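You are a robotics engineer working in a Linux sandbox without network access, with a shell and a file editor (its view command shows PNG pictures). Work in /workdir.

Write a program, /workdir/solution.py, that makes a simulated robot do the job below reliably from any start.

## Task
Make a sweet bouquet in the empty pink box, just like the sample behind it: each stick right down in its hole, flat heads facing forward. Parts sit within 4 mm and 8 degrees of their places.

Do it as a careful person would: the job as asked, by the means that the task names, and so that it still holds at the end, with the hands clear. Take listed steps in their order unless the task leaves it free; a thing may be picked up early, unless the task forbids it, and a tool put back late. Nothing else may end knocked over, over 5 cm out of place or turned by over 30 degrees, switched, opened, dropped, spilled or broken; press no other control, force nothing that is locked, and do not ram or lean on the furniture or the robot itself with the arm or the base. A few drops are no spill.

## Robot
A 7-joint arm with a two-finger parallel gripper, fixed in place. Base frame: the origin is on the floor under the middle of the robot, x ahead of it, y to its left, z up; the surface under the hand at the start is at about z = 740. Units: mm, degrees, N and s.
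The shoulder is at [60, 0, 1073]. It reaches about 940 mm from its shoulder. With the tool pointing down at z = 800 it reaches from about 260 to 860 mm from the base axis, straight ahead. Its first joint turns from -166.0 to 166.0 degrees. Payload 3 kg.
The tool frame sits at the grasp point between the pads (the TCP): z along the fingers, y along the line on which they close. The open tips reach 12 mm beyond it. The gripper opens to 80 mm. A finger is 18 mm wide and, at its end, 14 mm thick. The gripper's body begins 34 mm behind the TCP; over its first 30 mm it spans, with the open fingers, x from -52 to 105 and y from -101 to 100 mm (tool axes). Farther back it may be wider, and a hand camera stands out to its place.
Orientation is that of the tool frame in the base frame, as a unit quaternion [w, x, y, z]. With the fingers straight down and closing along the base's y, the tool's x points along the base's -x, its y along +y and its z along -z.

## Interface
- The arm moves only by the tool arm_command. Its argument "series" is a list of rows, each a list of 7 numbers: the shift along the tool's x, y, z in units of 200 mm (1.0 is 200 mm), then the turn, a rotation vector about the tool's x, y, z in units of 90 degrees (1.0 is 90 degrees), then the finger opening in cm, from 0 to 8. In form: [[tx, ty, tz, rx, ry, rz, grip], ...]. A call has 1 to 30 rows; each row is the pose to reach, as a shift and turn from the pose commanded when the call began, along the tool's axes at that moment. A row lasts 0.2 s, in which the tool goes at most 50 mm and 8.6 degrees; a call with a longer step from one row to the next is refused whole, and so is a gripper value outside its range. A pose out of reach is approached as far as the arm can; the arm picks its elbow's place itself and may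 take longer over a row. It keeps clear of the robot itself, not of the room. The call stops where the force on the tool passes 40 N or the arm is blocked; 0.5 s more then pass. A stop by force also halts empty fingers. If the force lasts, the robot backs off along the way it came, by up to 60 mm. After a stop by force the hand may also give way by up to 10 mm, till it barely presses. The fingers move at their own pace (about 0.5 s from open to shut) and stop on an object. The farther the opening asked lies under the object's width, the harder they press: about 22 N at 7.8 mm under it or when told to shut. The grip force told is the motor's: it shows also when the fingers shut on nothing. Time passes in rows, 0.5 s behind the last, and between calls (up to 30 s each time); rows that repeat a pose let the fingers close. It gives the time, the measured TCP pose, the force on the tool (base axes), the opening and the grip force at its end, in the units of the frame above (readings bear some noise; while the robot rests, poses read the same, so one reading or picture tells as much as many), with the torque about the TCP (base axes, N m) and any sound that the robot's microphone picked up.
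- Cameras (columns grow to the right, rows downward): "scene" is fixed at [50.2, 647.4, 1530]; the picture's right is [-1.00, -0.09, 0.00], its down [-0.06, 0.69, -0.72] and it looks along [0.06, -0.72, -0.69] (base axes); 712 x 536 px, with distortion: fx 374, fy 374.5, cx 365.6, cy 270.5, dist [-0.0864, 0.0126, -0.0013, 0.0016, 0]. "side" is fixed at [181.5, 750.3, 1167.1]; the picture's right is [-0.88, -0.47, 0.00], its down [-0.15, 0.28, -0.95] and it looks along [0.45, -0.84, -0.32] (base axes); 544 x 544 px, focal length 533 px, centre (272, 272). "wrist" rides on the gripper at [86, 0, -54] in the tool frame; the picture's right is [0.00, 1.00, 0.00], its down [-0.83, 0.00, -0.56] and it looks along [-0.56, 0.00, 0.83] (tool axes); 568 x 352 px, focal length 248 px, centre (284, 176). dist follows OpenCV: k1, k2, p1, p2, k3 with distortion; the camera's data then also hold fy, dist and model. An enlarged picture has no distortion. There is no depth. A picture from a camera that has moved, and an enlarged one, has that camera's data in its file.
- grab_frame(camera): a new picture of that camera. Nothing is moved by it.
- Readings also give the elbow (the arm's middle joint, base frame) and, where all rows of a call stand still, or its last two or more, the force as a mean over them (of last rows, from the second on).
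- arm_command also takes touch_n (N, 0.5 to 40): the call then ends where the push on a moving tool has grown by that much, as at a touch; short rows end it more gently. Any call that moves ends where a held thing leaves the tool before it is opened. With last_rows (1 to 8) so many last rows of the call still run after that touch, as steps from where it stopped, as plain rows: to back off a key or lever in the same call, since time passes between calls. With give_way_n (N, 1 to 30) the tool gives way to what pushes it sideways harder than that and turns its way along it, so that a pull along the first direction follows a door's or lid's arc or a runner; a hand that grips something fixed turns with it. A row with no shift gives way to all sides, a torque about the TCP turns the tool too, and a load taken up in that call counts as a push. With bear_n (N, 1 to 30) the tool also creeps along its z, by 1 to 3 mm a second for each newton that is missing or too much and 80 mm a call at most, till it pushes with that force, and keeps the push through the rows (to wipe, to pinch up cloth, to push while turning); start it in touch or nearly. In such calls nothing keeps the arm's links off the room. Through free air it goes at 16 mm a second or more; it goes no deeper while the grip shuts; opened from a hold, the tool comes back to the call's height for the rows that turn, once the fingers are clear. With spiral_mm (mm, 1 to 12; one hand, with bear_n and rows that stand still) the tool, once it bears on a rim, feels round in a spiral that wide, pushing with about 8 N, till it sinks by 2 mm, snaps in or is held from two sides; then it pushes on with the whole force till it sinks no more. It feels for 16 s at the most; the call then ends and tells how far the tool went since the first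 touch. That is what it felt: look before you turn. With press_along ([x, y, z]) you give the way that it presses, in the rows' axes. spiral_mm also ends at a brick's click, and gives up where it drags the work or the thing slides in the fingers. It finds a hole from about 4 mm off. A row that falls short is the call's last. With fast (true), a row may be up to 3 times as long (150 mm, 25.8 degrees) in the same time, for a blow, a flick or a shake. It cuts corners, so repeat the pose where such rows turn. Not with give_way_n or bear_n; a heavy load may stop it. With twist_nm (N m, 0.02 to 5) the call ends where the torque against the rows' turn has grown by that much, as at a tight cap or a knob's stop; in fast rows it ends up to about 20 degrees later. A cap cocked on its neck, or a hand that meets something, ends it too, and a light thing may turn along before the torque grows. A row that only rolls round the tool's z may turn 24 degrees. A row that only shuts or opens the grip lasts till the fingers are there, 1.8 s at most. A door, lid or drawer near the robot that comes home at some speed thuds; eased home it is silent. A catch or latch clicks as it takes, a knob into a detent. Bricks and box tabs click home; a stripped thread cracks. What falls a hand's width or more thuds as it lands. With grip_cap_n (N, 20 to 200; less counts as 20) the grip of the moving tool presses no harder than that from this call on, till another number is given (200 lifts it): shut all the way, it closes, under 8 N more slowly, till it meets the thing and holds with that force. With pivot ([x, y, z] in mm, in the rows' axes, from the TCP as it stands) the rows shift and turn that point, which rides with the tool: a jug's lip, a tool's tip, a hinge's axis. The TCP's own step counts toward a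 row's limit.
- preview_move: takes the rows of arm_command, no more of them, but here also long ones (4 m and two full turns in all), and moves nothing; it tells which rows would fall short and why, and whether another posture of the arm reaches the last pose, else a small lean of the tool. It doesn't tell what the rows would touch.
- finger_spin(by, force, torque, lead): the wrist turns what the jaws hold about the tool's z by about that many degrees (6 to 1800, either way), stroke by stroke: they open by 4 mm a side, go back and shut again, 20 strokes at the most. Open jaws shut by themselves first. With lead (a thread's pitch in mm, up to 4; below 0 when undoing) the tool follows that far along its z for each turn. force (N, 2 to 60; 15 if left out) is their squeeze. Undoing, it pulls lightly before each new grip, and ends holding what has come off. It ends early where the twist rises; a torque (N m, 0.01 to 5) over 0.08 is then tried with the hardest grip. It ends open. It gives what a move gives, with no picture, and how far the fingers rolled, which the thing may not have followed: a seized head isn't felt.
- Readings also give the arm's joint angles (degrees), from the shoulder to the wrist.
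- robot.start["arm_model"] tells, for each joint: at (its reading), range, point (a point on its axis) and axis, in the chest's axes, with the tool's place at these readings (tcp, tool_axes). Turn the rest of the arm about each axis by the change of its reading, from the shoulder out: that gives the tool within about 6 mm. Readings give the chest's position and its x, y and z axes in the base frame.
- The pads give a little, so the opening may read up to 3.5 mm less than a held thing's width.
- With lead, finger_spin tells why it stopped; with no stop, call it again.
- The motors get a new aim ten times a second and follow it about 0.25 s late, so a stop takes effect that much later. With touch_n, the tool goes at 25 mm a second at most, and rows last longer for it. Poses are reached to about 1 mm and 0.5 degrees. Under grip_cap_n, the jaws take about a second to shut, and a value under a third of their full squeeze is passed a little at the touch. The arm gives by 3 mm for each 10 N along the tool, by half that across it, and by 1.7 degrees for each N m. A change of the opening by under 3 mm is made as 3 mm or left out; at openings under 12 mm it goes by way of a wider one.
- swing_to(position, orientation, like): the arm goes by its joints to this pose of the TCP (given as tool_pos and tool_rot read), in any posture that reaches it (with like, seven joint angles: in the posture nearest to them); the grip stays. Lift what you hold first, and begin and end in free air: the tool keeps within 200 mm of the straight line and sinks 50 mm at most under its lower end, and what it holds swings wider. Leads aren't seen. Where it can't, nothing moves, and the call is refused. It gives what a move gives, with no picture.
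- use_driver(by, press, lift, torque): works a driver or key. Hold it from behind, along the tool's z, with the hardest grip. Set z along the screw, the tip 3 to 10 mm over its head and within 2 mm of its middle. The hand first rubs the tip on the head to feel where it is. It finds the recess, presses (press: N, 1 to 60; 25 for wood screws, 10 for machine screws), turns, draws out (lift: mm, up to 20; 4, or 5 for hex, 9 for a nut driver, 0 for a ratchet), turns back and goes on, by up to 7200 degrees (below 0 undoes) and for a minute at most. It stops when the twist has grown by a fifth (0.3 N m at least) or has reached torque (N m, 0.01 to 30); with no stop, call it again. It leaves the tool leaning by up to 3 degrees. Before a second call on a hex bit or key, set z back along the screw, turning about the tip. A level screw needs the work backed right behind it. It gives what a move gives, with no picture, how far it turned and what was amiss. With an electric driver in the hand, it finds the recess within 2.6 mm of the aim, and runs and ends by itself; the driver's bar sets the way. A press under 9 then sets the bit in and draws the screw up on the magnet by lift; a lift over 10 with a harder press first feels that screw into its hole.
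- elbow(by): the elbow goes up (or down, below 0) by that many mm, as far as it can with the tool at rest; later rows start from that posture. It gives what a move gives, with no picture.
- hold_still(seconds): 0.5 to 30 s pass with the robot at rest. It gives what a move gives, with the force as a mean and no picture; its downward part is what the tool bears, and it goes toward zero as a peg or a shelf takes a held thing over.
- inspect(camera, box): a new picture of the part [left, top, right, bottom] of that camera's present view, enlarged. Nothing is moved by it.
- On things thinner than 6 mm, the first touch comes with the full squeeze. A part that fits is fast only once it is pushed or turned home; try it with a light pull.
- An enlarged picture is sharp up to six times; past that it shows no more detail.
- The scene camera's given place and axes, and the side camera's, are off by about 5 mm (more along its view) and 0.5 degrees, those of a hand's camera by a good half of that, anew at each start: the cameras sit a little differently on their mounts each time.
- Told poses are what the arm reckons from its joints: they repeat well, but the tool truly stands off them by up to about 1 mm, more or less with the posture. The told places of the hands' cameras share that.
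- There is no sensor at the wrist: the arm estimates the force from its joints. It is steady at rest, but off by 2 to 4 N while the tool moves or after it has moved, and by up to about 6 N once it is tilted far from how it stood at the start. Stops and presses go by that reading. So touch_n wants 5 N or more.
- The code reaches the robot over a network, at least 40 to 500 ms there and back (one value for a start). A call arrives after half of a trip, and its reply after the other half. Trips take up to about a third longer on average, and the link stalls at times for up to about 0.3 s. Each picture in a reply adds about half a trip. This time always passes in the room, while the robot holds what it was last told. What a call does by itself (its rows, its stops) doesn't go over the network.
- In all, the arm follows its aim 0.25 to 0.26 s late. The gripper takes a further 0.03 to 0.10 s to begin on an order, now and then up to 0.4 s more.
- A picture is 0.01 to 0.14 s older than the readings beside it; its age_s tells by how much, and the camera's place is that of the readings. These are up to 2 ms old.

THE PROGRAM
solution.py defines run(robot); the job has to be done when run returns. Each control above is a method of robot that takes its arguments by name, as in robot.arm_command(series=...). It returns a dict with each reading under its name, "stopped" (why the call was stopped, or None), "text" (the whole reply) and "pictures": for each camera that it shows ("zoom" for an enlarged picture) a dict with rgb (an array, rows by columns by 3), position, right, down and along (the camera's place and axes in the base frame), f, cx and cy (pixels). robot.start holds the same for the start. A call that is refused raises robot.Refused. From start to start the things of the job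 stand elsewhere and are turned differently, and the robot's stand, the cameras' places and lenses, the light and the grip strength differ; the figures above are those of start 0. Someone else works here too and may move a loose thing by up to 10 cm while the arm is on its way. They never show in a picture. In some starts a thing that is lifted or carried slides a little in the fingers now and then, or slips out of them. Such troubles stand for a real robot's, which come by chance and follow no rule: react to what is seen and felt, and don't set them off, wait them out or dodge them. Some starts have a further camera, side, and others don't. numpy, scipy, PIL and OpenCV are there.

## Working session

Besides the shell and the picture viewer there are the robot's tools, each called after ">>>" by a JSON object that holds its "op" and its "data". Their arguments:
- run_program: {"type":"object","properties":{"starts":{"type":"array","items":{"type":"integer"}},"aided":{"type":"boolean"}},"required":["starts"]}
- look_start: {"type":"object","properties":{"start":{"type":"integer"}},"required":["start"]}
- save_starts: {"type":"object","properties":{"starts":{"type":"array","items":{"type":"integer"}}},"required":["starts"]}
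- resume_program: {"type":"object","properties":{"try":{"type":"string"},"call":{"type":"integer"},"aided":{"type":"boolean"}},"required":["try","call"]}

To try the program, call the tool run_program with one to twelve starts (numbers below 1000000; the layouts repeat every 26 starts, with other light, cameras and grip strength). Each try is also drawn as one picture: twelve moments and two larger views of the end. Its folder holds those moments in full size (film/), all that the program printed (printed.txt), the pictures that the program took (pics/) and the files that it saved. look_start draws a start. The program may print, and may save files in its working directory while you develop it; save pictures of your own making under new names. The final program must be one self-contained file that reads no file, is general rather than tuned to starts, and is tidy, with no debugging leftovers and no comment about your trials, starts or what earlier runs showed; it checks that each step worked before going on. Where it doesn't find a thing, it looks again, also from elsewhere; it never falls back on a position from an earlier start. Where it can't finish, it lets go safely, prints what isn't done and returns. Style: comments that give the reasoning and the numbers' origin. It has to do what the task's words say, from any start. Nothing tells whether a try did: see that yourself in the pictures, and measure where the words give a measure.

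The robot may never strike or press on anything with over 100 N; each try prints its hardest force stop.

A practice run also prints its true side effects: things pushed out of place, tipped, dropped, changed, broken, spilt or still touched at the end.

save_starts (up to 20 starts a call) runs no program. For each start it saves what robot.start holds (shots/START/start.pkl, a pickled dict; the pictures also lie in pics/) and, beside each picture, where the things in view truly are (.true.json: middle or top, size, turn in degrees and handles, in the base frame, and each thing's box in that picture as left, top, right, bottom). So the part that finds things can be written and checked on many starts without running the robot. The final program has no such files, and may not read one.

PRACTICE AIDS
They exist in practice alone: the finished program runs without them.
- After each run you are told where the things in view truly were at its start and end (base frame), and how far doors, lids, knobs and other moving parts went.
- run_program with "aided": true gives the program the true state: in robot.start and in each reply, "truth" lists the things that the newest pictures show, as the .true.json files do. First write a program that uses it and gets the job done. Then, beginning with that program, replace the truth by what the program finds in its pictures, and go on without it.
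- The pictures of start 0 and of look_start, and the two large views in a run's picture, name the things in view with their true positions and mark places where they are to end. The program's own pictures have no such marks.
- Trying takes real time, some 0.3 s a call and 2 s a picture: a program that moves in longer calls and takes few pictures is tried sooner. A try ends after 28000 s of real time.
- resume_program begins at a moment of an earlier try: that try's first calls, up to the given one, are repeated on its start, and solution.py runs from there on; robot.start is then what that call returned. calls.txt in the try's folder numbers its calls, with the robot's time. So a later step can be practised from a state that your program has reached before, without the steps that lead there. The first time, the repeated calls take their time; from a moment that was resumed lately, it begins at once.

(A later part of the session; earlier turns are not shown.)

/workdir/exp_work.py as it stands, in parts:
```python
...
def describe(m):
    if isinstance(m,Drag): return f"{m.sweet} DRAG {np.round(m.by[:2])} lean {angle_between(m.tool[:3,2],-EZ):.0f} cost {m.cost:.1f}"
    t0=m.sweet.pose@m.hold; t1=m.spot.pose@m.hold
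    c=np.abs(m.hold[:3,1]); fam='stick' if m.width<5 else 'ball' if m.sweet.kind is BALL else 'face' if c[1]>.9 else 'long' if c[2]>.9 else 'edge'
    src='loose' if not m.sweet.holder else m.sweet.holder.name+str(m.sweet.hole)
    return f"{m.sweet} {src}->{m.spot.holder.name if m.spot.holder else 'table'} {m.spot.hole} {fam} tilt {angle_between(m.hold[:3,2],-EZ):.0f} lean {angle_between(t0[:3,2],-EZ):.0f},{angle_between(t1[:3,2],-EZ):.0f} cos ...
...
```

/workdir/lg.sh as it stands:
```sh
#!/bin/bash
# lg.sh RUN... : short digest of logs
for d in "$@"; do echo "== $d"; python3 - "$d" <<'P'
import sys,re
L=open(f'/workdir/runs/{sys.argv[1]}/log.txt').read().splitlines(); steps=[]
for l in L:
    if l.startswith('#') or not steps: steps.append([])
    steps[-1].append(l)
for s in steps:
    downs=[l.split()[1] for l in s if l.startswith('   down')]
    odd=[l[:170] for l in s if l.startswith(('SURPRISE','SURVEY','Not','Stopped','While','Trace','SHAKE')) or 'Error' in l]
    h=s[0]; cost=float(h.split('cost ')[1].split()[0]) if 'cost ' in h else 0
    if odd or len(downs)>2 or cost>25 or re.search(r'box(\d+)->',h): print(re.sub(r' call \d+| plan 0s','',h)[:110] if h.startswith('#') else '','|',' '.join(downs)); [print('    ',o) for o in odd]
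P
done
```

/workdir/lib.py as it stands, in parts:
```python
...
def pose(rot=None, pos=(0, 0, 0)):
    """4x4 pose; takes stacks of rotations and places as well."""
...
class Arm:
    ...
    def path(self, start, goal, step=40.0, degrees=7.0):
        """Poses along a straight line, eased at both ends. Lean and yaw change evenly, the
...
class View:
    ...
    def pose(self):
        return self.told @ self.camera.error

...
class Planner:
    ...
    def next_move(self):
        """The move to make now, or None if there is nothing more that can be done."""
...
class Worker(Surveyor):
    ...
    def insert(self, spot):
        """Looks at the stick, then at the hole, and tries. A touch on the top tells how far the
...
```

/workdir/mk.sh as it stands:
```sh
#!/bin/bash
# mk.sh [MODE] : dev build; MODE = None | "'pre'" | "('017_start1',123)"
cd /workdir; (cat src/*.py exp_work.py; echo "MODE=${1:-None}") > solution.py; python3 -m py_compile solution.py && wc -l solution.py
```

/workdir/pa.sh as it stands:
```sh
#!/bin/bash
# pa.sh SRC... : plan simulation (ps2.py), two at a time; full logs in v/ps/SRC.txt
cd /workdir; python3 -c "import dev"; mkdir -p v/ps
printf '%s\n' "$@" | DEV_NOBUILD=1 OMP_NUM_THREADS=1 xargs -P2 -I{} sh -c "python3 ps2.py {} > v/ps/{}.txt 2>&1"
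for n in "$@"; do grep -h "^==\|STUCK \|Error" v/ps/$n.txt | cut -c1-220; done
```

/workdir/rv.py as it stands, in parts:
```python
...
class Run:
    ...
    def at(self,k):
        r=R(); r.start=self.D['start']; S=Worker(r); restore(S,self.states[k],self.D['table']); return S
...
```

```bash
cd /workdir && cat exp_work.py rv.py; ls runs | tail -30; df -h . | tail -1
```

```text
import pickle,time,traceback,sys,os,glob
def describe(m):
    if isinstance(m,Drag): return f"{m.sweet} DRAG {np.round(m.by[:2])} lean {angle_between(m.tool[:3,2],-EZ):.0f} cost {m.cost:.1f}"
    t0=m.sweet.pose@m.hold; t1=m.spot.pose@m.hold
    c=np.abs(m.hold[:3,1]); fam='stick' if m.width<5 else 'ball' if m.sweet.kind is BALL else 'face' if c[1]>.9 else 'long' if c[2]>.9 else 'edge'
    src='loose' if not m.sweet.holder else m.sweet.holder.name+str(m.sweet.hole)
    return f"{m.sweet} {src}->{m.spot.holder.name if m.spot.holder else 'table'} {m.spot.hole} {fam} tilt {angle_between(m.hold[:3,2],-EZ):.0f} lean {angle_between(t0[:3,2],-EZ):.0f},{angle_between(t1[:3,2],-EZ):.0f} cost {m.cost:.1f}"
PICS=[]; STATES=[]; CALLS=[]
def state(S):
    sc=S.scene; hs=[h for h in sc.holders() if h.name!='plinth']
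    def H(h): return None if h is None or h not in hs else hs.index(h)
    def sw(s): return (s.kind.name,s.colour,s.pose,H(s.holder),s.hole,s.quality)
    L=S.arm.load
    return dict(error=S.camera.error,wood=S.camera.wood,z=sc.table.z,holders=[(h.name,h.pose) for h in hs],sweets=[sw(s) for s in sc.sweets+sc.pattern],
        flags=[(s.fault,s.seen_close) for s in sc.sweets+sc.pattern],aim=S.arm.aim,opening=S.arm.opening,reading={k:v for k,v in S.arm.reading.items() if k!='pictures'},
        load=L and (sw(L.sweet),L.grip,L.taken,L.width,L.unsure),failed=list(S.planner.failed),detours=dict(S.planner.detours),rightings=dict(S.planner.rightings),
        calls=getattr(S.robot,'calls',0),pics=len(PICS))
def restore(S,W,table):
    sc=S.scene; t=Table.__new__(Table); t.__dict__.update(table); t.z=W['z']; sc.table=t; H=[]
    for n,p in W['holders']:
        if n=='plinth': continue
        h={'box':sc.box,'sample':sc.sample}.get(n) or stand(); h.pose=p; H.append(h)
        if n=='stand': sc.stands.append(h)
    K={k.name:k for k in KINDS}
    def sw(k,c,p,h,hole,q):
        s=Sweet(K[k],c,p,None if h is None else H[h],hole); s.quality=q; return s
    for e,f in zip(W['sweets'],W.get('flags') or [(False,True)]*99):
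        s=sw(*e); s.fault,s.seen_close=f; (sc.pattern if s.holder is sc.sample else sc.sweets).append(s)
    S.surveyed=True; S.camera.error,S.camera.wood,S.camera.calibrated=W['error'],W['wood'],True
    if 'opening' in W:
        S.arm.aim,S.arm.opening,S.arm.reading=W['aim'],W['opening'],W['reading']
        if W['load']: L=S.arm.load=Load(sw(*W['load'][0]),W['load'][1],W['load'][3]); L.taken,L.unsure=W['load'][2],W['load'][4]
        S.planner.failed,S.planner.detours,S.planner.rightings=W['failed'],Counter(W['detours']),Counter(W['rightings'])
class Proxy:
    def __init__(self,robot): self._r,self.calls,self.start,self.Refused=robot,0,robot.start,robot.Refused
    def __getattr__(self,name):
        f=getattr(self._r,name)
        def call(**k):
            self.calls+=1; r=f(**k); CALLS.append((name,k,{a:b for a,b in r.items() if a not in ('pictures','text')})); return r
        return call
LAST={}
def true_things(robot):
    T=robot.grab_frame(camera='scene').get('truth')
    if isinstance(T,dict): T=T.get('things',T)
    return T or []
def watch(robot):
    if 'truth' not in robot.start: return
    T=true_things(robot); old=LAST.get('T'); LAST['T']=T
    for t in T if old else []:
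        d=min([np.linalg.norm(np.subtract(t['centre'],o['centre'])) for o in old if o['name']==t['name']],default=999)
        if d>4: print('      TRUE moved',t['name'],t['centre'],'yaw',t['yaw'],'tilt',t['tilt'],round(d))
def verdict(robot,sc):
    if 'truth' not in robot.start or sc.box.pose is None: return ''
    T=true_things(robot); b=[t for t in T if 'box' in t['name']][0]; box=bouquet_box('b'); box.pose=pose(sc.box.pose[:3,:3],(*b['centre'][:2],785)); out=[]; worst=[0,0,0]
    for s in sc.pattern:
        seat=box.seat(s.hole,s.kind); c=carry(seat,(s.kind.half[2]-s.kind.reach)/2*EZ)
        t=min([t for t in T if t['name'].startswith(s.kind.name)],key=lambda t:np.linalg.norm(t['centre']-c),default=None)
        if t is None: out.append(f'{s.hole}:unseen'); continue
        e=(t['centre']-c)@box.pose[:3,:3]; dt=t['tilt']-angle_between(seat[:3,2],EZ); dy=0 if s.kind is BALL else wrap(t['yaw']-b['yaw'],180)
        print('   TRUE',s.hole,s,e.round(1),'tilt',round(dt,1),'yaw',dy); worst=np.maximum(worst,[np.linalg.norm(e),abs(dt),abs(dy)])
        if np.linalg.norm(e)>4 or abs(dy)>6: out.append(f'{s.hole}:{np.linalg.norm(e):.1f}/{dy:.0f}')
    return f'TRUE worst {np.round(worst,1)} {out}'
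SHAKE=False
def shake(S,k,rng=np.random.default_rng()):
    sc=S.scene
    if S.arm.load: return
    if k in (0,8,18): h=sc.box
    elif k in (3,12): h=sc.stands[k%2]
    elif k==5:
        for s in sc.sweets:
            if not s.holder:
                for _ in range(50):
                    p=shifted(s.pose,rng.uniform(40,100)*turn(rng.uniform(0,360)*EZ)@EX)
                    if sc.obstacles([s]).sweet_room(s.kind,shifted(p,5*EZ)[None])[0]>3 and sc.table.inside(p[:3,3])>60: print('SHAKE',s,(p-s.pose)[:2,3].round()); s.pose=p; break
        return
    else: return
    for _ in range(300):
        p=h.pose@pose(turn(rng.uniform(-15,15)*EZ),rng.uniform(15,100)*turn(rng.uniform(0,360)*EZ)@EX); rim=carry(p,h.outline()[0])-20*EZ
        if min(o.distance(rim).min() for o in sc.holders() if o is not h)>10 and sc.table.distance(rim).min()>10 and all(np.linalg.norm(rim[:,None,:2]-s.body()[:,:2],axis=-1).min()>5 for s in sc.sweets if not s.holder):
            print('SHAKE',h.name,(p-h.pose)[:2,3].round(),difference(p,h.pose)[1].round())
            for s in sc.sweets:
                if s.holder is h: s.pose=p@inverse(h.pose)@s.pose
            h.pose=p; return
final_run=run
def run(robot):
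    t0=time.time(); out=sys.stdout; sys.stdout=open('log.txt','w',buffering=1); np.set_printoptions(suppress=True,linewidth=200)
    robot=Proxy(robot); init,winit,survey,nextm=View.__init__,Worker.__init__,Worker.survey,Planner.next_move; me=[]; mode=MODE
    if isinstance(mode,tuple):
        OLD=pickle.load(open(f'/workdir/runs/{mode[0]}/states.pkl','rb')); robot.start=OLD['start']; old=next(w for w in OLD['states'] if w['calls']==mode[1]); robot.calls=mode[1]
    def keep(self,picture,camera,opening,load=None):
        init(self,picture,camera,opening,load); PICS.append((picture,opening,load and (load.sweet.kind.name,load.sweet.colour,load.grip,load.taken,load.width)))
    def born(self,r): winit(self,r); me.append(self)
    def save(): pickle.dump(dict(start=robot.start,states=STATES,calls=CALLS,table=me[0].scene.table.__dict__),open('states.pkl','wb'))
    def first(self,*a):
        if self.scene.table is None and mode=='pre':
            keys=pickle.load(open('/workdir/v/keys.pkl','rb')); now=np.r_[robot.start['joint angles'],robot.start['pictures']['wrist']['rgb'].mean((0,1))]
            W=pickle.load(open(f'/workdir/v/w/full{keys[min(keys,key=lambda k:np.abs(np.array(k)-now).sum())]}.pkl','rb')); restore(self,dict(W,z=W['table']['z']),W['table']); return
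        if self.scene.table is None and isinstance(mode,tuple): restore(self,old,OLD['table']); return
        t=time.time(); n=len(PICS); survey(self,*a); log('SURVEY',*a,'pics',n,len(PICS),round(time.time()-t),'s lacking',self.scene.lacking(self.arm.load),[f'{s} {np.round(s.pose[:3,3])} q{s.quality:.2f}' for s in self.scene.sweets if not s.holder])
    def plan(self):
        if len(STATES)>48: raise Unfinished('dev cap')
        if SHAKE: shake(me[0],len(STATES))
        watch(robot); STATES.append(state(me[0])); save(); t=time.time(); m=nextm(self); print(f'#{len(STATES)-1} call {robot.calls} pic {len(PICS)} plan {time.time()-t:.0f}s',end=' ' if m else '\n'); return m
    View.__init__,Worker.__init__,Worker.survey,Planner.next_move=keep,born,first,plan
    err=''
    try: final_run(robot)
    except Exception as e: print(traceback.format_exc()); err=repr(e)
    S=me[0]; last=open('log.txt').read().splitlines()[-1][:100]
    try: err+=verdict(robot,S.scene)
    except Exception as e: print(traceback.format_exc())
    sys.stdout=out; STATES.append(state(S)); save(); pickle.dump(PICS,open('pics.pkl','wb'))
    L=open('log.txt').read().splitlines()
    print('t',round(time.time()-t0),'MB',__import__('resource').getrusage(0).ru_maxrss//1000,'pics',len(PICS),'steps',len(STATES),'surprises',sum('SURPRISE' in l for l in L),'unfilled',S.scene.unfilled(),err,last)
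from dev import *
import lib
exec(open('/workdir/exp_work.py').read().split('class Proxy')[0])
class R: pass
class Run:
    def __init__(self,d,pics=True):
        self.D=pickle.load(open(f'/workdir/runs/{d}/states.pkl','rb')); self.states=self.D['states']
        self.P=pickle.load(open(f'/workdir/runs/{d}/pics.pkl','rb')) if pics else None
    def at(self,k):
        r=R(); r.start=self.D['start']; S=Worker(r); restore(S,self.states[k],self.D['table']); return S
    def view(self,i,S):
        p,o,l=self.P[i]; L=None
        if l: L=Load(Sweet({k.name:k for k in KINDS}[l[0]],l[1],None),l[2],l[4]); L.taken=l[3]
        v=View(p,S.camera,o,L); v.load=L; return v
def dots(im,v,pts,k,col=(0,255,0),r=1):
    for p in v.project(pts): cv2.circle(im,tuple(int(c) for c in np.clip((p+.5)*k-.5,-9999,9999).round()),r,col,-1)
def overlay(v,S,k=2,sweets=True):
    im=draw(v,S.scene.sweets if sweets else [],k)
    for h in S.scene.holders():
        if h.name!='plinth':
            dots(im,v,carry(h.pose,h.outline()[0]),k)
            dots(im,v,carry(h.pose,(h.holes[:,None,:3,3]+MOUTH_RADIUS*ring(1,1,12)[:,[0,2,1]]).reshape(-1,3)),k)
    return im
029_start122
029_start123
030_start123
031_start110
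031_start115
031_start124
031_start125
031_start126
031_start127
032_start10
032_start14
032_start2
032_start24
033_start24
034_start104
034_start105
034_start128
034_start129
035_start139
035_start154
036_start141
036_start149
037_start158
037_start159
037_start163
037_start164
037_start169
037_start177
038_start158
038_start169
/dev/vda        252G  5.7G   76G   7% /
```

```bash
cd /workdir && grep -n "^#\|SURPRISE\|SURVEY" runs/037_start177/log.txt | head -12 | cut -c1-220; cat > /tmp/t1.py <<'E'
import sys; sys.path.insert(0,'/workdir')
from rv import *
R_=Run('037_start177',False); S=R_.at(1)
m=S.planner.next_move(); print(describe(m)); print(m.spot.pose[:3,3].round(), [s.pose[:3,3].round() for s in S.scene.stands], S.scene.stands.index(m.spot.holder), S.scene.stands.index(m.sweet.holder))
for s in S.scene.sweets:
    if not s.holder: print(s, s.pose[:3,3].round(), s.pose[:3,2].round(2))
E
python3 /tmp/t1.py
```

```text
1:SURVEY pics 0 35 292 s lacking [] ['pink swirl [687. 319. 782.] q0.97', 'blue swirl [536. 461. 746.] q0.71', 'yellow ball [622. 172. 754.] q0.77', 'orange toffee [356. 767. 747.] q0.79', 'red ball [544. 226. 754.] q0.7
2:#0 call 76 pic 35 plan 15s green ball stand8->box 3 ball tilt 0 lean 1,2 cost 0.0
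12:#1 call 95 pic 39 plan 17s gold star stand2->stand 0 face tilt 0 lean 2,0 cost 9.0
47:SURPRISE a gold star did not go into its hole
48:SURVEY [687.7 325.7 886.1] pics 44 47 29 s lacking [] ['pink swirl [689. 319. 782.] q0.97', 'blue swirl [535. 463. 746.] q0.71', 'yellow ball [622. 172. 754.] q0.77', 'orange toffee [362. 765. 747.] q0.79', 'red ball 
50:#2 call 175 pic 47 plan 2s gold star loose->table None face tilt 1 lean 1,50 cost 23.2
57:#3 call 191 pic 49 plan 18s blue swirl DRAG [85. 31.] lean 0 cost 29.6
64:#4 call 205 pic 52 plan 6s orange toffee loose->stand 8 long tilt 90 lean 30,90 cost 24.9
73:#5 call 226 pic 56 plan 7s red ball stand6->box 1 ball tilt 15 lean 15,1 cost 0.5
83:#6 call 246 pic 60 plan 6s yellow ball stand8->box 2 ball tilt 15 lean 15,19 cost 0.5
92:#7 call 264 pic 64 plan 11s yellow ball loose->stand 8 ball tilt 87 lean 4,87 cost 13.3
102:#8 call 285 pic 68 plan 4s yellow ball stand8->box 4 ball tilt 15 lean 15,13 cost 0.5
gold star stand2->stand 0 face tilt 0 lean 2,0 cost 9.0
[304. 722. 886.] [array([592., 334., 776.]), array([208., 730., 776.])] 1 0
pink swirl [687. 319. 782.] [ 0.1  1.  -0. ]
blue swirl [536. 461. 746.] [ 0.7  0.7 -0. ]
yellow ball [622. 172. 754.] [-1.   0.2 -0. ]
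orange toffee [356. 767. 747.] [0.4 0.9 0. ]
red ball [544. 226. 754.] [ 0.6 -0.8 -0. ]
orange toffee [659. 555. 747.] [-0.8  0.6 -0. ]
```

```bash
cd /workdir && cp -r src v/src_ctx12
./mk.sh; time ./pa.sh $(seq 0 12)
```

```text
2891 solution.py
== 0 19 moves 56 s drags 0 table 0 emptied 0 unsquared [0] 
== 1 22 moves 82 s drags 1 table 2 emptied 0 unsquared [0] 
== 2 26 moves 118 s drags 1 table 2 emptied 0 unsquared [0] 
== 3 24 moves 54 s drags 1 table 1 emptied 0 unsquared [0] 
== 4 23 moves 85 s drags 1 table 0 emptied 0 unsquared [0] 
== 5 26 moves 71 s drags 1 table 3 emptied 0 unsquared [0] 
== 6 23 moves 65 s drags 1 table 1 emptied 0 unsquared [0] 
== 7 25 moves 69 s drags 0 table 1 emptied 0 unsquared [0] 
== 8 24 moves 135 s drags 0 table 2 emptied 0 unsquared [0] 
== 9 28 moves 182 s drags 5 table 1 emptied 0 unsquared [0] 
== 10 21 moves 26 s drags 0 table 1 emptied 0 unsquared [0] 
== 11 27 moves 112 s drags 3 table 1 emptied 0 unsquared [0] 
== 12 22 moves 47 s drags 0 table 0 emptied 0 unsquared [0] 
real	9m22.700s
user	18m1.718s
sys	0m11.938s
```

```bash
cd /workdir && time ./pa.sh $(seq 13 25)
```

```text
== 13 23 moves 46 s drags 2 table 0 emptied 0 unsquared [0] 
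== 14 20 moves 30 s drags 0 table 0 emptied 0 unsquared [0] 
== 15 21 moves 30 s drags 0 table 1 emptied 0 unsquared [0] 
== 16 20 moves 31 s drags 0 table 0 emptied 0 unsquared [0] 
== 17 22 moves 55 s drags 1 table 1 emptied 0 unsquared [0] 
== 18 21 moves 43 s drags 0 table 0 emptied 0 unsquared [0] 
== 19 30 moves 188 s drags 2 table 1 emptied 0 unsquared [0] 
== 20 22 moves 49 s drags 1 table 0 emptied 0 unsquared [0] 
== 21 28 moves 136 s drags 2 table 0 emptied 0 unsquared [0] 
== 22 23 moves 64 s drags 0 table 3 emptied 0 unsquared [0] 
== 23 25 moves 66 s drags 1 table 1 emptied 0 unsquared [0] 
== 24 29 moves 92 s drags 2 table 2 emptied 0 unsquared [0] 
== 25 23 moves 50 s drags 1 table 0 emptied 0 unsquared [0] 
real	7m42.251s
user	14m30.027s
sys	0m8.085s
```

>>> {"op": "run_program", "data": {"starts": [157,160,161,162,165,167], "aided": true}}

```text
start 157: the program ran to its end; ended at 1789 s after 750 calls; force stops 0; side effects: none; picture: runs/039_start157/film.png
truly, at the start (base frame, mm): bouquet box middle [563.0, 59.0, 762.0], turned -139.0 degrees; ball lollipop middle [521.0, 411.0, 785.0], turned -87.0 degrees; ball lollipop middle [529.0, 263.0, 785.0], turned -87.0 degrees; swirl lollipop middle [582.0, 413.0, 806.0], turned -87.0 degrees; bow pick middle [587.0, 340.0, 774.0], turned -87.0 degrees; swirl lollipop middle [589.0, 190.0, 746.0], turned -74.0 degrees; toffee pick middle [643.0, 415.0, 831.0], turned -87.0 degrees; star pick middle [647.0, 341.0, 828.0], turned -87.0 degrees; toffee pick middle [654.0, 267.0, 831.0], turned -87.0 degrees; ball lollipop middle [542.0, -108.0, 785.0], turned -90.0 degrees; ball lollipop middle [500.0, -183.0, 753.0], turned 2.0 degrees; ball lollipop middle [402.0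, -288.0, 753.0], turned -16.0 degrees; swirl lollipop middle [606.0, -108.0, 806.0], turned -90.0 degrees; swirl lollipop middle [606.0, -256.0, 806.0], turned -90.0 degrees; star pick middle [665.0, -109.0, 828.0], turned -90.0 degrees; toffee pick middle [665.0, -256.0, 831.0], turned -90.0 degrees
truly, at the end (base frame, mm): bouquet box middle [563.0, 60.0, 762.0], turned -139.0 degrees; ball lollipop middle [583.0, 98.0, 793.0], turned 136.0 degrees; ball lollipop middle [612.0, 124.0, 792.0], turned 136.0 degrees; swirl lollipop middle [592.0, 63.0, 815.0], turned 41.0 degrees; bow pick middle [531.0, 95.0, 783.0], turned 41.0 degrees; swirl lollipop middle [625.0, 92.0, 813.0], turned -139.0 degrees; toffee pick middle [557.0, -8.0, 839.0], turned -139.0 degrees; star pick middle [524.0, -37.0, 833.0], turned 41.0 degrees; toffee pick middle [631.0, 56.0, 839.0], turned -139.0 degrees; ball lollipop middle [551.0, 72.0, 794.0], turned 68.0 degrees; ball lollipop middle [493.0, 19.0, 792.0], turned -84.0 degrees; ball lollipop middle [523.0, 45.0, 793.0], turned -97.0 degrees; swirl lollipop middle [522.0, 3.0, 813.0], turned 41.0 degrees; swirl lollipop middle [555.0, 31.0, 815.0], turned 41.0 degrees; star pick middle [664.0, 85.0, 833.0], turned -139.0 degrees; toffee pick middle [591.0, 22.0, 840.0], turned -139.0 degrees
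t 2012 MB 977 pics 214 steps 29 surprises 2 unfilled [] TRUE worst [3.9 3.  0. ] [] The bouquet is made: 15 sweets stand as in the sample.

start 160: the program ran to its end; ended at 1070 s after 518 calls; force stops 0; side effects: none; picture: runs/039_start160/film.png
truly, at the start (base frame, mm): bouquet box middle [614.0, 72.0, 762.0], turned 130.0 degrees; ball lollipop middle [542.0, 424.0, 785.0], turned -97.0 degrees; ball lollipop middle [524.0, 277.0, 785.0], turned -97.0 degrees; swirl lollipop middle [602.0, 416.0, 806.0], turned -97.0 degrees; bow pick middle [594.0, 343.0, 774.0], turned -97.0 degrees; swirl lollipop middle [586.0, 270.0, 806.0], turned -97.0 degrees; toffee pick middle [663.0, 408.0, 831.0], turned -97.0 degrees; star pick middle [654.0, 334.0, 828.0], turned -97.0 degrees; toffee pick middle [742.0, 260.0, 747.0], turned -147.0 degrees; ball lollipop middle [542.0, -108.0, 785.0], turned -90.0 degrees; ball lollipop middle [542.0, -182.0, 785.0], turned -90.0 degrees; ball lollipop middle [464.0, -148.0, 753.0], turned -117.0 degrees; swirl lollipop middle [684.0, -286.0, 746.0], turned 83.0 degrees; swirl lollipop middle [606.0, -256.0, 806.0], turned -90.0 degrees; star pick middle [666.0, -109.0, 828.0], turned -90.0 degrees; toffee pick middle [791.0, -17.0, 747.0], turned 14.0 degrees
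truly, at the end (base frame, mm): bouquet box middle [614.0, 72.0, 762.0], turned 130.0 degrees; ball lollipop middle [653.0, 52.0, 793.0], turned 45.0 degrees; ball lollipop middle [576.0, 143.0, 792.0], turned 5.0 degrees; swirl lollipop middle [587.0, 81.0, 815.0], turned -50.0 degrees; bow pick middle [651.0, 104.0, 783.0], turned -49.0 degrees; swirl lollipop middle [646.0, 10.0, 813.0], turned -50.0 degrees; toffee pick middle [611.0, 5.0, 839.0], turned -50.0 degrees; star pick middle [519.0, 113.0, 833.0], turned -50.0 degrees; toffee pick middle [547.0, 79.0, 839.0], turned 131.0 degrees; ball lollipop middle [626.0, 84.0, 794.0], turned 139.0 degrees; ball lollipop middle [677.0, 22.0, 792.0], turned 124.0 degrees; ball lollipop middle [601.0, 114.0, 793.0], turned 149.0 degrees; swirl lollipop middle [559.0, 114.0, 813.0], turned 130.0 degrees; swirl lollipop middle [618.0, 44.0, 815.0], turned 131.0 degrees; star pick middle [639.0, -28.0, 833.0], turned 130.0 degrees; toffee pick middle [577.0, 45.0, 840.0], turned 130.0 degrees
t 1099 MB 490 pics 130 steps 24 surprises 1 unfilled [] TRUE worst [3.6 3.  1. ] [] The bouquet is made: 15 sweets stand as in the sample.

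start 161: the program ran to its end; ended at 1695 s after 674 calls; force stops 0; side effects: none; picture: runs/039_start161/film.png
truly, at the start (base frame, mm): bouquet box middle [494.0, 572.0, 762.0], turned -123.0 degrees; ball lollipop middle [216.0, 731.0, 785.0], turned -48.0 degrees; ball lollipop middle [316.0, 621.0, 785.0], turned -48.0 degrees; swirl lollipop middle [262.0, 771.0, 806.0], turned -48.0 degrees; bow pick middle [311.0, 717.0, 774.0], turned -48.0 degrees; swirl lollipop middle [362.0, 662.0, 806.0], turned -48.0 degrees; toffee pick middle [308.0, 811.0, 831.0], turned -48.0 degrees; star pick middle [357.0, 756.0, 828.0], turned -48.0 degrees; toffee pick middle [406.0, 702.0, 831.0], turned -48.0 degrees; ball lollipop middle [566.0, 342.0, 785.0], turned -45.0 degrees; ball lollipop middle [632.0, 216.0, 753.0], turned -144.0 degrees; ball lollipop middle [734.0, 209.0, 753.0], turned 135.0 degrees; swirl lollipop middle [611.0, 387.0, 806.0], turned -45.0 degrees; swirl lollipop middle [746.0, 452.0, 746.0], turned -23.0 degrees; star pick middle [654.0, 428.0, 828.0], turned -45.0 degrees; toffee pick middle [757.0, 324.0, 831.0], turned -45.0 degrees
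truly, at the end (base frame, mm): bouquet box middle [494.0, 572.0, 762.0], turned -123.0 degrees; ball lollipop middle [503.0, 614.0, 793.0], turned -148.0 degrees; ball lollipop middle [525.0, 646.0, 792.0], turned -122.0 degrees; swirl lollipop middle [521.0, 583.0, 815.0], turned 57.0 degrees; bow pick middle [454.0, 597.0, 783.0], turned 57.0 degrees; swirl lollipop middle [544.0, 620.0, 813.0], turned -123.0 degrees; toffee pick middle [560.0, 587.0, 839.0], turned 57.0 degrees; star pick middle [483.0, 468.0, 833.0], turned -123.0 degrees; toffee pick middle [532.0, 543.0, 840.0], turned -123.0 degrees; ball lollipop middle [481.0, 579.0, 794.0], turned -122.0 degrees; ball lollipop middle [437.0, 514.0, 792.0], turned -104.0 degrees; ball lollipop middle [459.0, 547.0, 793.0], turned -11.0 degrees; swirl lollipop middle [471.0, 506.0, 813.0], turned 57.0 degrees; swirl lollipop middle [495.0, 542.0, 815.0], turned 57.0 degrees; star pick middle [584.0, 624.0, 833.0], turned -123.0 degrees; toffee pick middle [507.0, 505.0, 839.0], turned 57.0 degrees
t 1470 MB 465 pics 165 steps 32 surprises 2 unfilled [] TRUE worst [3.6 3.  0. ] [] The bouquet is made: 15 sweets stand as in the sample.

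start 162: the program ran to its end; ended at 1296 s after 595 calls; force stops 0; side effects: none; picture: runs/039_start162/film.png
truly, at the start (base frame, mm): bouquet box middle [484.0, 383.0, 762.0], turned 54.0 degrees; ball lollipop middle [235.0, 641.0, 785.0], turned -45.0 degrees; ball lollipop middle [342.0, 538.0, 785.0], turned -45.0 degrees; swirl lollipop middle [279.0, 684.0, 806.0], turned -45.0 degrees; bow pick middle [332.0, 633.0, 774.0], turned -50.0 degrees; swirl lollipop middle [347.0, 620.0, 806.0], turned 123.0 degrees; toffee pick middle [323.0, 727.0, 831.0], turned -45.0 degrees; star pick middle [375.0, 676.0, 828.0], turned -44.0 degrees; toffee pick middle [427.0, 624.0, 831.0], turned -45.0 degrees; ball lollipop middle [571.0, 243.0, 785.0], turned -49.0 degrees; ball lollipop middle [620.0, 187.0, 785.0], turned -49.0 degrees; ball lollipop middle [763.0, 64.0, 753.0], turned -143.0 degrees; swirl lollipop middle [619.0, 284.0, 806.0], turned -49.0 degrees; swirl lollipop middle [760.0, 291.0, 746.0], turned -137.0 degrees; star pick middle [665.0, 322.0, 828.0], turned -49.0 degrees; toffee pick middle [761.0, 211.0, 831.0], turned -49.0 degrees
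truly, at the end (base frame, mm): bouquet box middle [484.0, 383.0, 762.0], turned 54.0 degrees; ball lollipop middle [473.0, 341.0, 793.0], turned 81.0 degrees; ball lollipop middle [544.0, 437.0, 792.0], turned 45.0 degrees; swirl lollipop middle [457.0, 373.0, 815.0], turned -126.0 degrees; bow pick middle [523.0, 356.0, 783.0], turned -127.0 degrees; swirl lollipop middle [511.0, 448.0, 813.0], turned 54.0 degrees; toffee pick middle [475.0, 450.0, 839.0], turned 53.0 degrees; star pick middle [501.0, 485.0, 833.0], turned 54.0 degrees; toffee pick middle [448.0, 414.0, 840.0], turned 53.0 degrees; ball lollipop middle [497.0, 375.0, 794.0], turned 56.0 degrees; ball lollipop middle [450.0, 310.0, 792.0], turned 53.0 degrees; ball lollipop middle [521.0, 406.0, 793.0], turned 97.0 degrees; swirl lollipop middle [431.0, 338.0, 813.0], turned 54.0 degrees; swirl lollipop middle [485.0, 412.0, 815.0], turned -126.0 degrees; star pick middle [392.0, 336.0, 833.0], turned 54.0 degrees; toffee pick middle [417.0, 372.0, 839.0], turned 54.0 degrees
t 1379 MB 532 pics 142 steps 28 surprises 1 unfilled [] TRUE worst [3.7 3.  1. ] [] The bouquet is made: 15 sweets stand as in the sample.

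start 165: the program ran to its end; ended at 1455 s after 589 calls; force stops 0; side effects: none; picture: runs/039_start165/film.png
truly, at the start (base frame, mm): bouquet box middle [591.0, 391.0, 762.0], turned 83.0 degrees; ball lollipop middle [306.0, 636.0, 785.0], turned -50.0 degrees; ball lollipop middle [403.0, 523.0, 785.0], turned -50.0 degrees; swirl lollipop middle [354.0, 675.0, 806.0], turned -50.0 degrees; bow pick middle [402.0, 619.0, 774.0], turned -50.0 degrees; swirl lollipop middle [515.0, 611.0, 782.0], turned -107.0 degrees; toffee pick middle [402.0, 714.0, 831.0], turned -50.0 degrees; star pick middle [449.0, 657.0, 828.0], turned -50.0 degrees; toffee pick middle [587.0, 569.0, 747.0], turned 84.0 degrees; ball lollipop middle [656.0, 216.0, 785.0], turned -42.0 degrees; ball lollipop middle [710.0, 166.0, 785.0], turned -42.0 degrees; ball lollipop middle [765.0, 117.0, 785.0], turned -42.0 degrees; swirl lollipop middle [834.0, 296.0, 746.0], turned 63.0 degrees; swirl lollipop middle [807.0, 162.0, 806.0], turned -42.0 degrees; star pick middle [740.0, 306.0, 828.0], turned -42.0 degrees; toffee pick middle [850.0, 342.0, 747.0], turned 80.0 degrees
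truly, at the end (base frame, mm): bouquet box middle [591.0, 391.0, 762.0], turned 83.0 degrees; ball lollipop middle [612.0, 429.0, 793.0], turned -154.0 degrees; ball lollipop middle [616.0, 467.0, 792.0], turned -103.0 degrees; swirl lollipop middle [572.0, 369.0, 815.0], turned -97.0 degrees; bow pick middle [639.0, 386.0, 783.0], turned -97.0 degrees; swirl lollipop middle [567.0, 325.0, 813.0], turned 83.0 degrees; toffee pick middle [539.0, 348.0, 839.0], turned -97.0 degrees; star pick middle [533.0, 305.0, 833.0], turned -97.0 degrees; toffee pick middle [550.0, 445.0, 839.0], turned 83.0 degrees; ball lollipop middle [606.0, 390.0, 794.0], turned -95.0 degrees; ball lollipop middle [598.0, 311.0, 792.0], turned -88.0 degrees; ball lollipop middle [602.0, 349.0, 793.0], turned 53.0 degrees; swirl lollipop middle [583.0, 460.0, 813.0], turned -97.0 degrees; swirl lollipop middle [577.0, 417.0, 815.0], turned -97.0 degrees; star pick middle [556.0, 488.0, 833.0], turned -97.0 degrees; toffee pick middle [545.0, 399.0, 840.0], turned -97.0 degrees
t 1388 MB 495 pics 147 steps 30 surprises 1 unfilled [] TRUE worst [2.6 3.  0. ] [] The bouquet is made: 15 sweets stand as in the sample.

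start 167: the program ran to its end; ended at 1536 s after 669 calls; force stops 0; side effects: none; picture: runs/039_start167/film.png
truly, at the start (base frame, mm): bouquet box middle [550.0, 359.0, 762.0], turned 63.0 degrees; ball lollipop middle [244.0, 581.0, 785.0], turned -44.0 degrees; ball lollipop middle [351.0, 478.0, 785.0], turned -44.0 degrees; swirl lollipop middle [288.0, 625.0, 806.0], turned -44.0 degrees; bow pick middle [341.0, 574.0, 774.0], turned -44.0 degrees; swirl lollipop middle [394.0, 523.0, 806.0], turned -44.0 degrees; toffee pick middle [331.0, 668.0, 831.0], turned -44.0 degrees; star pick middle [384.0, 616.0, 828.0], turned -44.0 degrees; toffee pick middle [491.0, 557.0, 747.0], turned -174.0 degrees; ball lollipop middle [637.0, 201.0, 785.0], turned -45.0 degrees; ball lollipop middle [689.0, 149.0, 785.0], turned -45.0 degrees; ball lollipop middle [662.0, 35.0, 753.0], turned -55.0 degrees; swirl lollipop middle [637.0, 308.0, 746.0], turned 149.0 degrees; swirl lollipop middle [895.0, 162.0, 753.0], turned -46.0 degrees; star pick middle [725.0, 287.0, 828.0], turned -45.0 degrees; toffee pick middle [881.0, 176.0, 747.0], turned -175.0 degrees
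truly, at the end (base frame, mm): bouquet box middle [550.0, 359.0, 762.0], turned 63.0 degrees; ball lollipop middle [582.0, 388.0, 793.0], turned 98.0 degrees; ball lollipop middle [600.0, 423.0, 792.0], turned -98.0 degrees; swirl lollipop middle [523.0, 346.0, 815.0], turned -116.0 degrees; bow pick middle [593.0, 339.0, 783.0], turned -117.0 degrees; swirl lollipop middle [566.0, 427.0, 813.0], turned 64.0 degrees; toffee pick middle [486.0, 337.0, 839.0], turned -116.0 degrees; star pick middle [467.0, 298.0, 833.0], turned 64.0 degrees; toffee pick middle [508.0, 384.0, 840.0], turned 64.0 degrees; ball lollipop middle [565.0, 353.0, 794.0], turned -121.0 degrees; ball lollipop middle [529.0, 282.0, 792.0], turned -124.0 degrees; ball lollipop middle [546.0, 316.0, 793.0], turned 78.0 degrees; swirl lollipop middle [506.0, 306.0, 813.0], turned 64.0 degrees; swirl lollipop middle [895.0, 162.0, 753.0], turned -46.0 degrees; star pick middle [549.0, 463.0, 833.0], turned -116.0 degrees; toffee pick middle [881.0, 176.0, 747.0], turned -175.0 degrees
t 1591 MB 501 pics 184 steps 31 surprises 2 unfilled [8, 13] TRUE worst [45.8  5.7  1. ] ['12:4.0/1', '13:42.7/1', '8:45.8/1'] Not done: the orange toffee for hole 13 is not in its place.
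```

```bash
cd /workdir; ./lg.sh 039_start157 039_start160 039_start161 039_start162 039_start165 039_start167 | cut -c1-200; grep "^#" runs/039_start167/log.txt | cut -c1-130; cat v/ps/11.txt | cut -c1-130
```

```text
== 039_start157
 | 
     SURVEY None pics 0 30 312 s lacking [] ['red ball [ 501. -208.  754.] q0.72', 'blue swirl [628. 201. 747.] q0.75', 'yellow ball [ 395. -311.  754.] q0.66']
#0 pic 30 plan 9s blue swirl DRAG [ 92. -77.] lean 20 cost 38.1 | 
#7 pic 58 plan 8s red ball loose->table None stick tilt 75 lean 27,21 cost 26.8 | 6.8
#8 pic 61 plan 17s red ball loose->stand 8 ball tilt 75 lean 15,75 cost 15.7 | 25.7 11.6 9.3
#10 pic 74 plan 4s blue swirl loose->box 6 edge tilt 60 lean 30,61 cost 7.9 | 
     SURPRISE a blue swirl slipped out of the fingers
     SURVEY [629.5  96.5 854.2] pics 76 139 593 s lacking ['blue swirl'] []
#12 pic 146 pink swirl box7->box 7 face tilt 0 lean 6,4 cost 0.0 | 0.2
#14 pic 151 blue swirl box9->box 9 face tilt 0 lean 14,12 cost 0.0 | 0.1
#18 pic 164 plan 1s orange toffee stand2->box 12 face tilt 0 lean 2,2 cost 0.0 | 
     SURPRISE a orange toffee did not come up (stopped in row 6: the held thing left the tool; the commanded pose is now the measured one)
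     SURVEY [641.5 414.6 887. ] pics 165 170 23 s lacking [] ['blue swirl [630. 334. 783.] q0.82']
== 039_start160
 | 
     SURVEY None pics 0 32 313 s lacking [] ['orange toffee [713. 307. 748.] q0.76', 'blue swirl [ 724. -291.  747.] q0.74', 'yellow ball [ 442. -135.  754.] q0.68', 'orange t
#0 pic 32 plan 9s orange toffee DRAG [-10.  17.] lean 10 cost 41.1 | 
#7 pic 62 plan 6s orange toffee loose->stand 0 long tilt 90 lean 10,90 cost 25.6 | -1.4
#8 pic 66 plan 3s orange toffee DRAG [ 16. -89.] lean 30 cost 44.5 | 
#9 pic 69 plan 12s orange toffee loose->stand 8 long tilt 90 lean 10,90 cost 31.8 | -0.7
#13 pic 85 blue swirl box9->box 9 face tilt 0 lean 14,12 cost 0.0 | 0.0
#19 pic 109 pink bow stand4->box 0 edge tilt 15 lean 15,15 cost 4.0 | 0.5
     SURPRISE a pink swirl is no longer where it was
     SURVEY [621.5  39.7 855. ] pics 113 116 8 s lacking [] []
== 039_start161
 | 
     SURVEY None pics 0 28 245 s lacking [] ['pink swirl [762. 490. 746.] q0.80', 'red ball [616. 237. 754.] q0.72', 'yellow ball [751. 226. 754.] q0.72']
#12 pic 77 blue swirl box9->box 9 face tilt 0 lean 14,12 cost 0.0 | -0.2
#17 pic 94 plan 5s pink swirl loose->table None edge tilt 107 lean 20,20 cost 31.9 | 6.8
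#19 pic 101 plan 4s pink swirl loose->box 8 stick tilt 60 lean 41,60 cost 16.4 | 
     SURPRISE the fingers did not get a pink swirl between them
     SURVEY [ 40.8 700.5 747.7] pics 102 107 24 s lacking [] ['pink swirl [ 40. 700. 746.] q0.92']
#20 pic 110 plan 4s pink swirl loose->stand 0 edge tilt 50 lean 40,50 cost 15.9 | 0.2
     SURPRISE a yellow ball is no longer where it was
     SURVEY [505.6 617.2 819.6] pics 114 117 10 s lacking [] []
#29 pic 161 orange toffee box11->box 11 face tilt 15 lean 5,6 cost 0.5 | -0.4
== 039_start162
 | 
     SURVEY None pics 0 31 488 s lacking [] ['pink swirl [732. 320. 746.] q0.83', 'yellow ball [747.  84. 753.] q0.81', 'blue swirl [377. 638. 789.] q0.28']
#6 pic 58 plan 6s pink swirl DRAG [-30.  52.] lean 30 cost 51.1 | 
#10 pic 73 plan 4s blue swirl loose->box 6 edge tilt 73 lean 7,75 cost 8.2 | -3.0 -10.4
     SURPRISE a blue swirl did not go into its hole
     SURVEY [426.6 332.3 853.1] pics 76 79 13 s lacking [] ['pink swirl [702. 372. 746.] q0.79']
#13 pic 87 blue swirl box9->box 9 face tilt 0 lean 14,12 cost 0.0 | 0.1
#15 pic 92 pink swirl box7->box 7 face tilt 0 lean 6,4 cost 0.0 | -0.3
== 039_start165
 | 
     SURVEY None pics 0 32 285 s lacking [] ['blue swirl [476. 623. 782.] q0.93', 'orange toffee [795. 352. 747.] q0.77', 'orange toffee [640. 563. 747.] q0.80', 'blue swirl [
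#0 pic 32 plan 22s orange toffee DRAG [ 69. -58.] lean 10 cost 39.9 | 
#2 pic 39 plan 21s orange toffee DRAG [-15.  26.] lean 10 cost 28.4 | 
#3 pic 42 plan 9s blue swirl DRAG [-69.  58.] lean 10 cost 34.6 | 
#4 pic 45 plan 6s orange toffee loose->table None edge tilt 110 lean 20,20 cost 41.9 | 6.8
#10 pic 71 plan 8s orange toffee DRAG [-3. 20.] lean 10 cost 28.1 | 
     SURPRISE a orange toffee is not as it should be
     SURVEY [781.6 377.3 747.2] pics 72 75 13 s lacking [] ['blue swirl [475. 623. 782.] q0.93', 'orange toffee [780. 386. 747.] q0.91', 'blue swirl [729. 372. 746.] q0.85', '
#11 pic 78 plan 9s orange toffee DRAG [-30.  52.] lean 10 cost 28.8 | 
#13 pic 85 plan 8s orange toffee loose->stand 6 edge tilt 70 lean 20,70 cost 29.9 | -2.1 -2.1
#15 pic 93 pink swirl box7->box 7 face tilt 0 lean 6,4 cost 0.0 | -0.6
#17 pic 98 blue swirl box9->box 9 face tilt 0 lean 14,12 cost 0.0 | -0.5
#20 pic 107 plan 14s blue swirl loose->table None stick tilt 90 lean 0,0 cost 35.5 | 7.0
== 039_start167
 | 
     SURVEY None pics 0 33 385 s lacking [] ['blue swirl [657. 342. 746.] q0.75', 'orange toffee [484. 611. 747.] q0.80', 'yellow ball [641.  20. 754.] q0.65', 'orange toffee 
#0 pic 33 plan 9s orange toffee DRAG [  5. -30.] lean 30 cost 78.6 | 
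#1 pic 36 plan 11s orange toffee loose->stand 6 long tilt 90 lean 10,90 cost 31.6 | -1.4
#8 pic 67 plan 11s blue swirl DRAG [ 60. 104.] lean 0 cost 31.2 | 
     SURPRISE a blue swirl does not lie where it was left
     SURVEY [657.  342.1 746. ] pics 70 75 33 s lacking [] ['orange toffee [875. 231. 747.] q0.73', 'pink swirl [863. 188. 761.] q0.52', 'blue swirl [716. 380. 746.] q0.88']
#10 pic 82 blue swirl box6->box 6 face tilt 0 lean 14,12 cost 0.0 | -0.3
#14 pic 95 blue swirl box9->box 9 face tilt 0 lean 14,12 cost 0.0 | -0.4
#17 pic 104 plan 6s blue swirl box6->stand 8 face tilt 0 lean 12,0 cost 6.0 | 0.4
#19 pic 112 plan 12s pink swirl box7->stand 6 face tilt 0 lean 6,0 cost 12.0 | -0.3
#21 pic 120 plan 8s pink swirl box7->stand 6 face tilt 0 lean 5,0 cost 15.0 | 
     SURPRISE a pink swirl did not come up (stopped in row 6: the held thing left the tool; the commanded pose is now the measured one)
     SURVEY [523.8 342.5 854.4] pics 121 140 66 s lacking [] ['pink swirl [864. 187. 761.] q0.52', 'orange toffee [876. 231. 747.] q0.81']
#28 pic 170 plan 14s | 
     SURVEY pics 170 184 41 s lacking [] ['pink swirl [864. 187. 761.] q0.52', 'orange toffee [875. 231. 747.] q0.81']
#29 pic 184 plan 14s | 
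     Not done: the pink swirl for hole 8 is not in its place.
     Not done: the orange toffee for hole 13 is not in its place.
#0 call 73 pic 33 plan 9s orange toffee DRAG [  5. -30.] lean 30 cost 78.6
#1 call 87 pic 36 plan 11s orange toffee loose->stand 6 long tilt 90 lean 10,90 cost 31.6
#2 call 107 pic 40 plan 3s green ball stand8->box 3 ball tilt 0 lean 0,2 cost 0.0
#3 call 129 pic 44 plan 2s red ball stand7->box 1 ball tilt 0 lean 1,14 cost 0.0
#4 call 147 pic 48 plan 2s red ball stand2->box 5 ball tilt 15 lean 14,14 cost 0.5
#5 call 163 pic 52 plan 3s yellow ball stand0->box 4 ball tilt 15 lean 16,21 cost 0.5
#6 call 181 pic 56 plan 4s yellow ball loose->stand 7 ball tilt 90 lean 4,90 cost 13.6
#7 call 200 pic 60 plan 2s yellow ball stand7->box 2 ball tilt 0 lean 0,7 cost 0.0
#8 call 228 pic 67 plan 11s blue swirl DRAG [ 60. 104.] lean 0 cost 31.2
#9 call 257 pic 78 plan 5s blue swirl loose->box 6 edge tilt 80 lean 10,81 cost 16.5
#10 call 277 pic 82 plan 0s blue swirl box6->box 6 face tilt 0 lean 14,12 cost 0.0
#11 call 288 pic 83 plan 8s gold star stand2->stand 0 face tilt 0 lean 2,0 cost 6.0
#12 call 307 pic 87 plan 6s orange toffee stand6->stand 2 face tilt 0 lean 2,0 cost 6.0
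#13 call 327 pic 91 plan 9s blue swirl stand5->box 9 edge tilt 15 lean 14,19 cost 2.0
#14 call 348 pic 95 plan 0s blue swirl box9->box 9 face tilt 0 lean 14,12 cost 0.0
#15 call 359 pic 96 plan 11s pink swirl stand3->stand 0 edge tilt 50 lean 49,50 cost 14.1
#16 call 382 pic 100 plan 6s pink swirl stand0->stand 6 face tilt 0 lean 1,0 cost 9.0
#17 call 401 pic 104 plan 6s blue swirl box6->stand 8 face tilt 0 lean 12,0 cost 6.0
#18 call 417 pic 108 plan 7s pink swirl stand6->box 7 face tilt 0 lean 3,4 cost 0.0
#19 call 434 pic 112 plan 12s pink swirl box7->stand 6 face tilt 0 lean 6,0 cost 12.0
#20 call 451 pic 116 plan 9s pink swirl stand6->box 7 face tilt 0 lean 1,4 cost 0.0
#21 call 468 pic 120 plan 8s pink swirl box7->stand 6 face tilt 0 lean 5,0 cost 15.0
#22 call 520 pic 143 plan 8s blue swirl stand8->box 6 face tilt 0 lean 2,12 cost 0.0
#23 call 538 pic 147 plan 9s orange toffee stand6->box 11 face tilt 0 lean 2,9 cost 0.0
#24 call 556 pic 151 plan 11s gold star stand7->box 10 face tilt 0 lean 2,17 cost 0.0
#25 call 575 pic 155 plan 9s pink bow stand4->box 0 edge tilt 15 lean 15,15 cost 3.6
#26 call 601 pic 162 plan 9s gold star stand0->box 14 face tilt 0 lean 2,17 cost 0.0
#27 call 621 pic 166 plan 9s orange toffee stand2->box 12 face tilt 0 lean 2,2 cost 0.0
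#28 call 638 pic 170 plan 14s
#29 call 668 pic 184 plan 14s
== 11 27 moves 112 s drags 3 table 1 emptied 0 unsquared [0] 
    0 orange toffee DRAG [  5. -30.] lean 30 cost 80.1 6s
    1 orange toffee loose->stand 6 long tilt 90 lean 20,90 cost 33.2 6s
    2 red ball stand7->box 1 ball tilt 15 lean 16,7 cost 0.5 3s
    3 green ball stand8->box 3 ball tilt 0 lean 2,2 cost 0.0 2s
    4 red ball stand6->box 5 ball tilt 15 lean 15,1 cost 0.5 2s
    5 yellow ball stand8->box 2 ball tilt 15 lean 17,17 cost 0.5 2s
    6 yellow ball loose->stand 8 ball tilt 75 lean 16,75 cost 12.8 4s
    7 yellow ball stand8->box 4 ball tilt 0 lean 0,7 cost 0.0 2s
    8 blue swirl DRAG [45. 78.] lean 0 cost 32.1 8s
    9 gold star stand2->stand 0 face tilt 0 lean 1,0 cost 6.0 10s
   10 orange toffee stand6->stand 6 face tilt 0 lean 0,0 cost 6.0 8s
   11 pink swirl loose->table None face tilt 60 lean 20,30 cost 69.2 10s
   12 orange toffee DRAG [-138.  116.] lean 20 cost 32.3 5s
   13 pink swirl loose->box 7 edge tilt 50 lean 40,50 cost 6.5 7s
   14 pink swirl box7->box 7 face tilt 0 lean 4,4 cost 0.0 0s
   15 blue swirl stand3->box 6 face tilt 60 lean 60,72 cost 12.5 5s
   16 pink swirl stand5->stand 0 edge tilt 15 lean 16,15 cost 8.0 7s
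   17 pink swirl stand0->box 8 face tilt 0 lean 0,4 cost 0.0 4s
   18 blue swirl loose->stand 1 edge tilt 90 lean 0,90 cost 20.7 5s
   19 blue swirl stand1->box 9 face tilt 0 lean 0,12 cost 0.0 1s
   20 gold star stand0->box 10 face tilt 0 lean 0,17 cost 0.0 2s
   21 orange toffee stand2->box 11 face tilt 0 lean 1,9 cost 0.0 2s
   22 gold star stand1->box 14 face tilt 0 lean 1,17 cost 0.0 2s
   23 pink bow stand4->box 0 edge tilt 15 lean 15,15 cost 3.6 2s
   24 orange toffee stand6->box 12 face tilt 0 lean 0,2 cost 0.0 2s
   25 orange toffee loose->stand 4 edge tilt 80 lean 10,80 cost 25.1 3s
   26 orange toffee stand4->box 13 face tilt 0 lean 0,9 cost 0.0 1s
```

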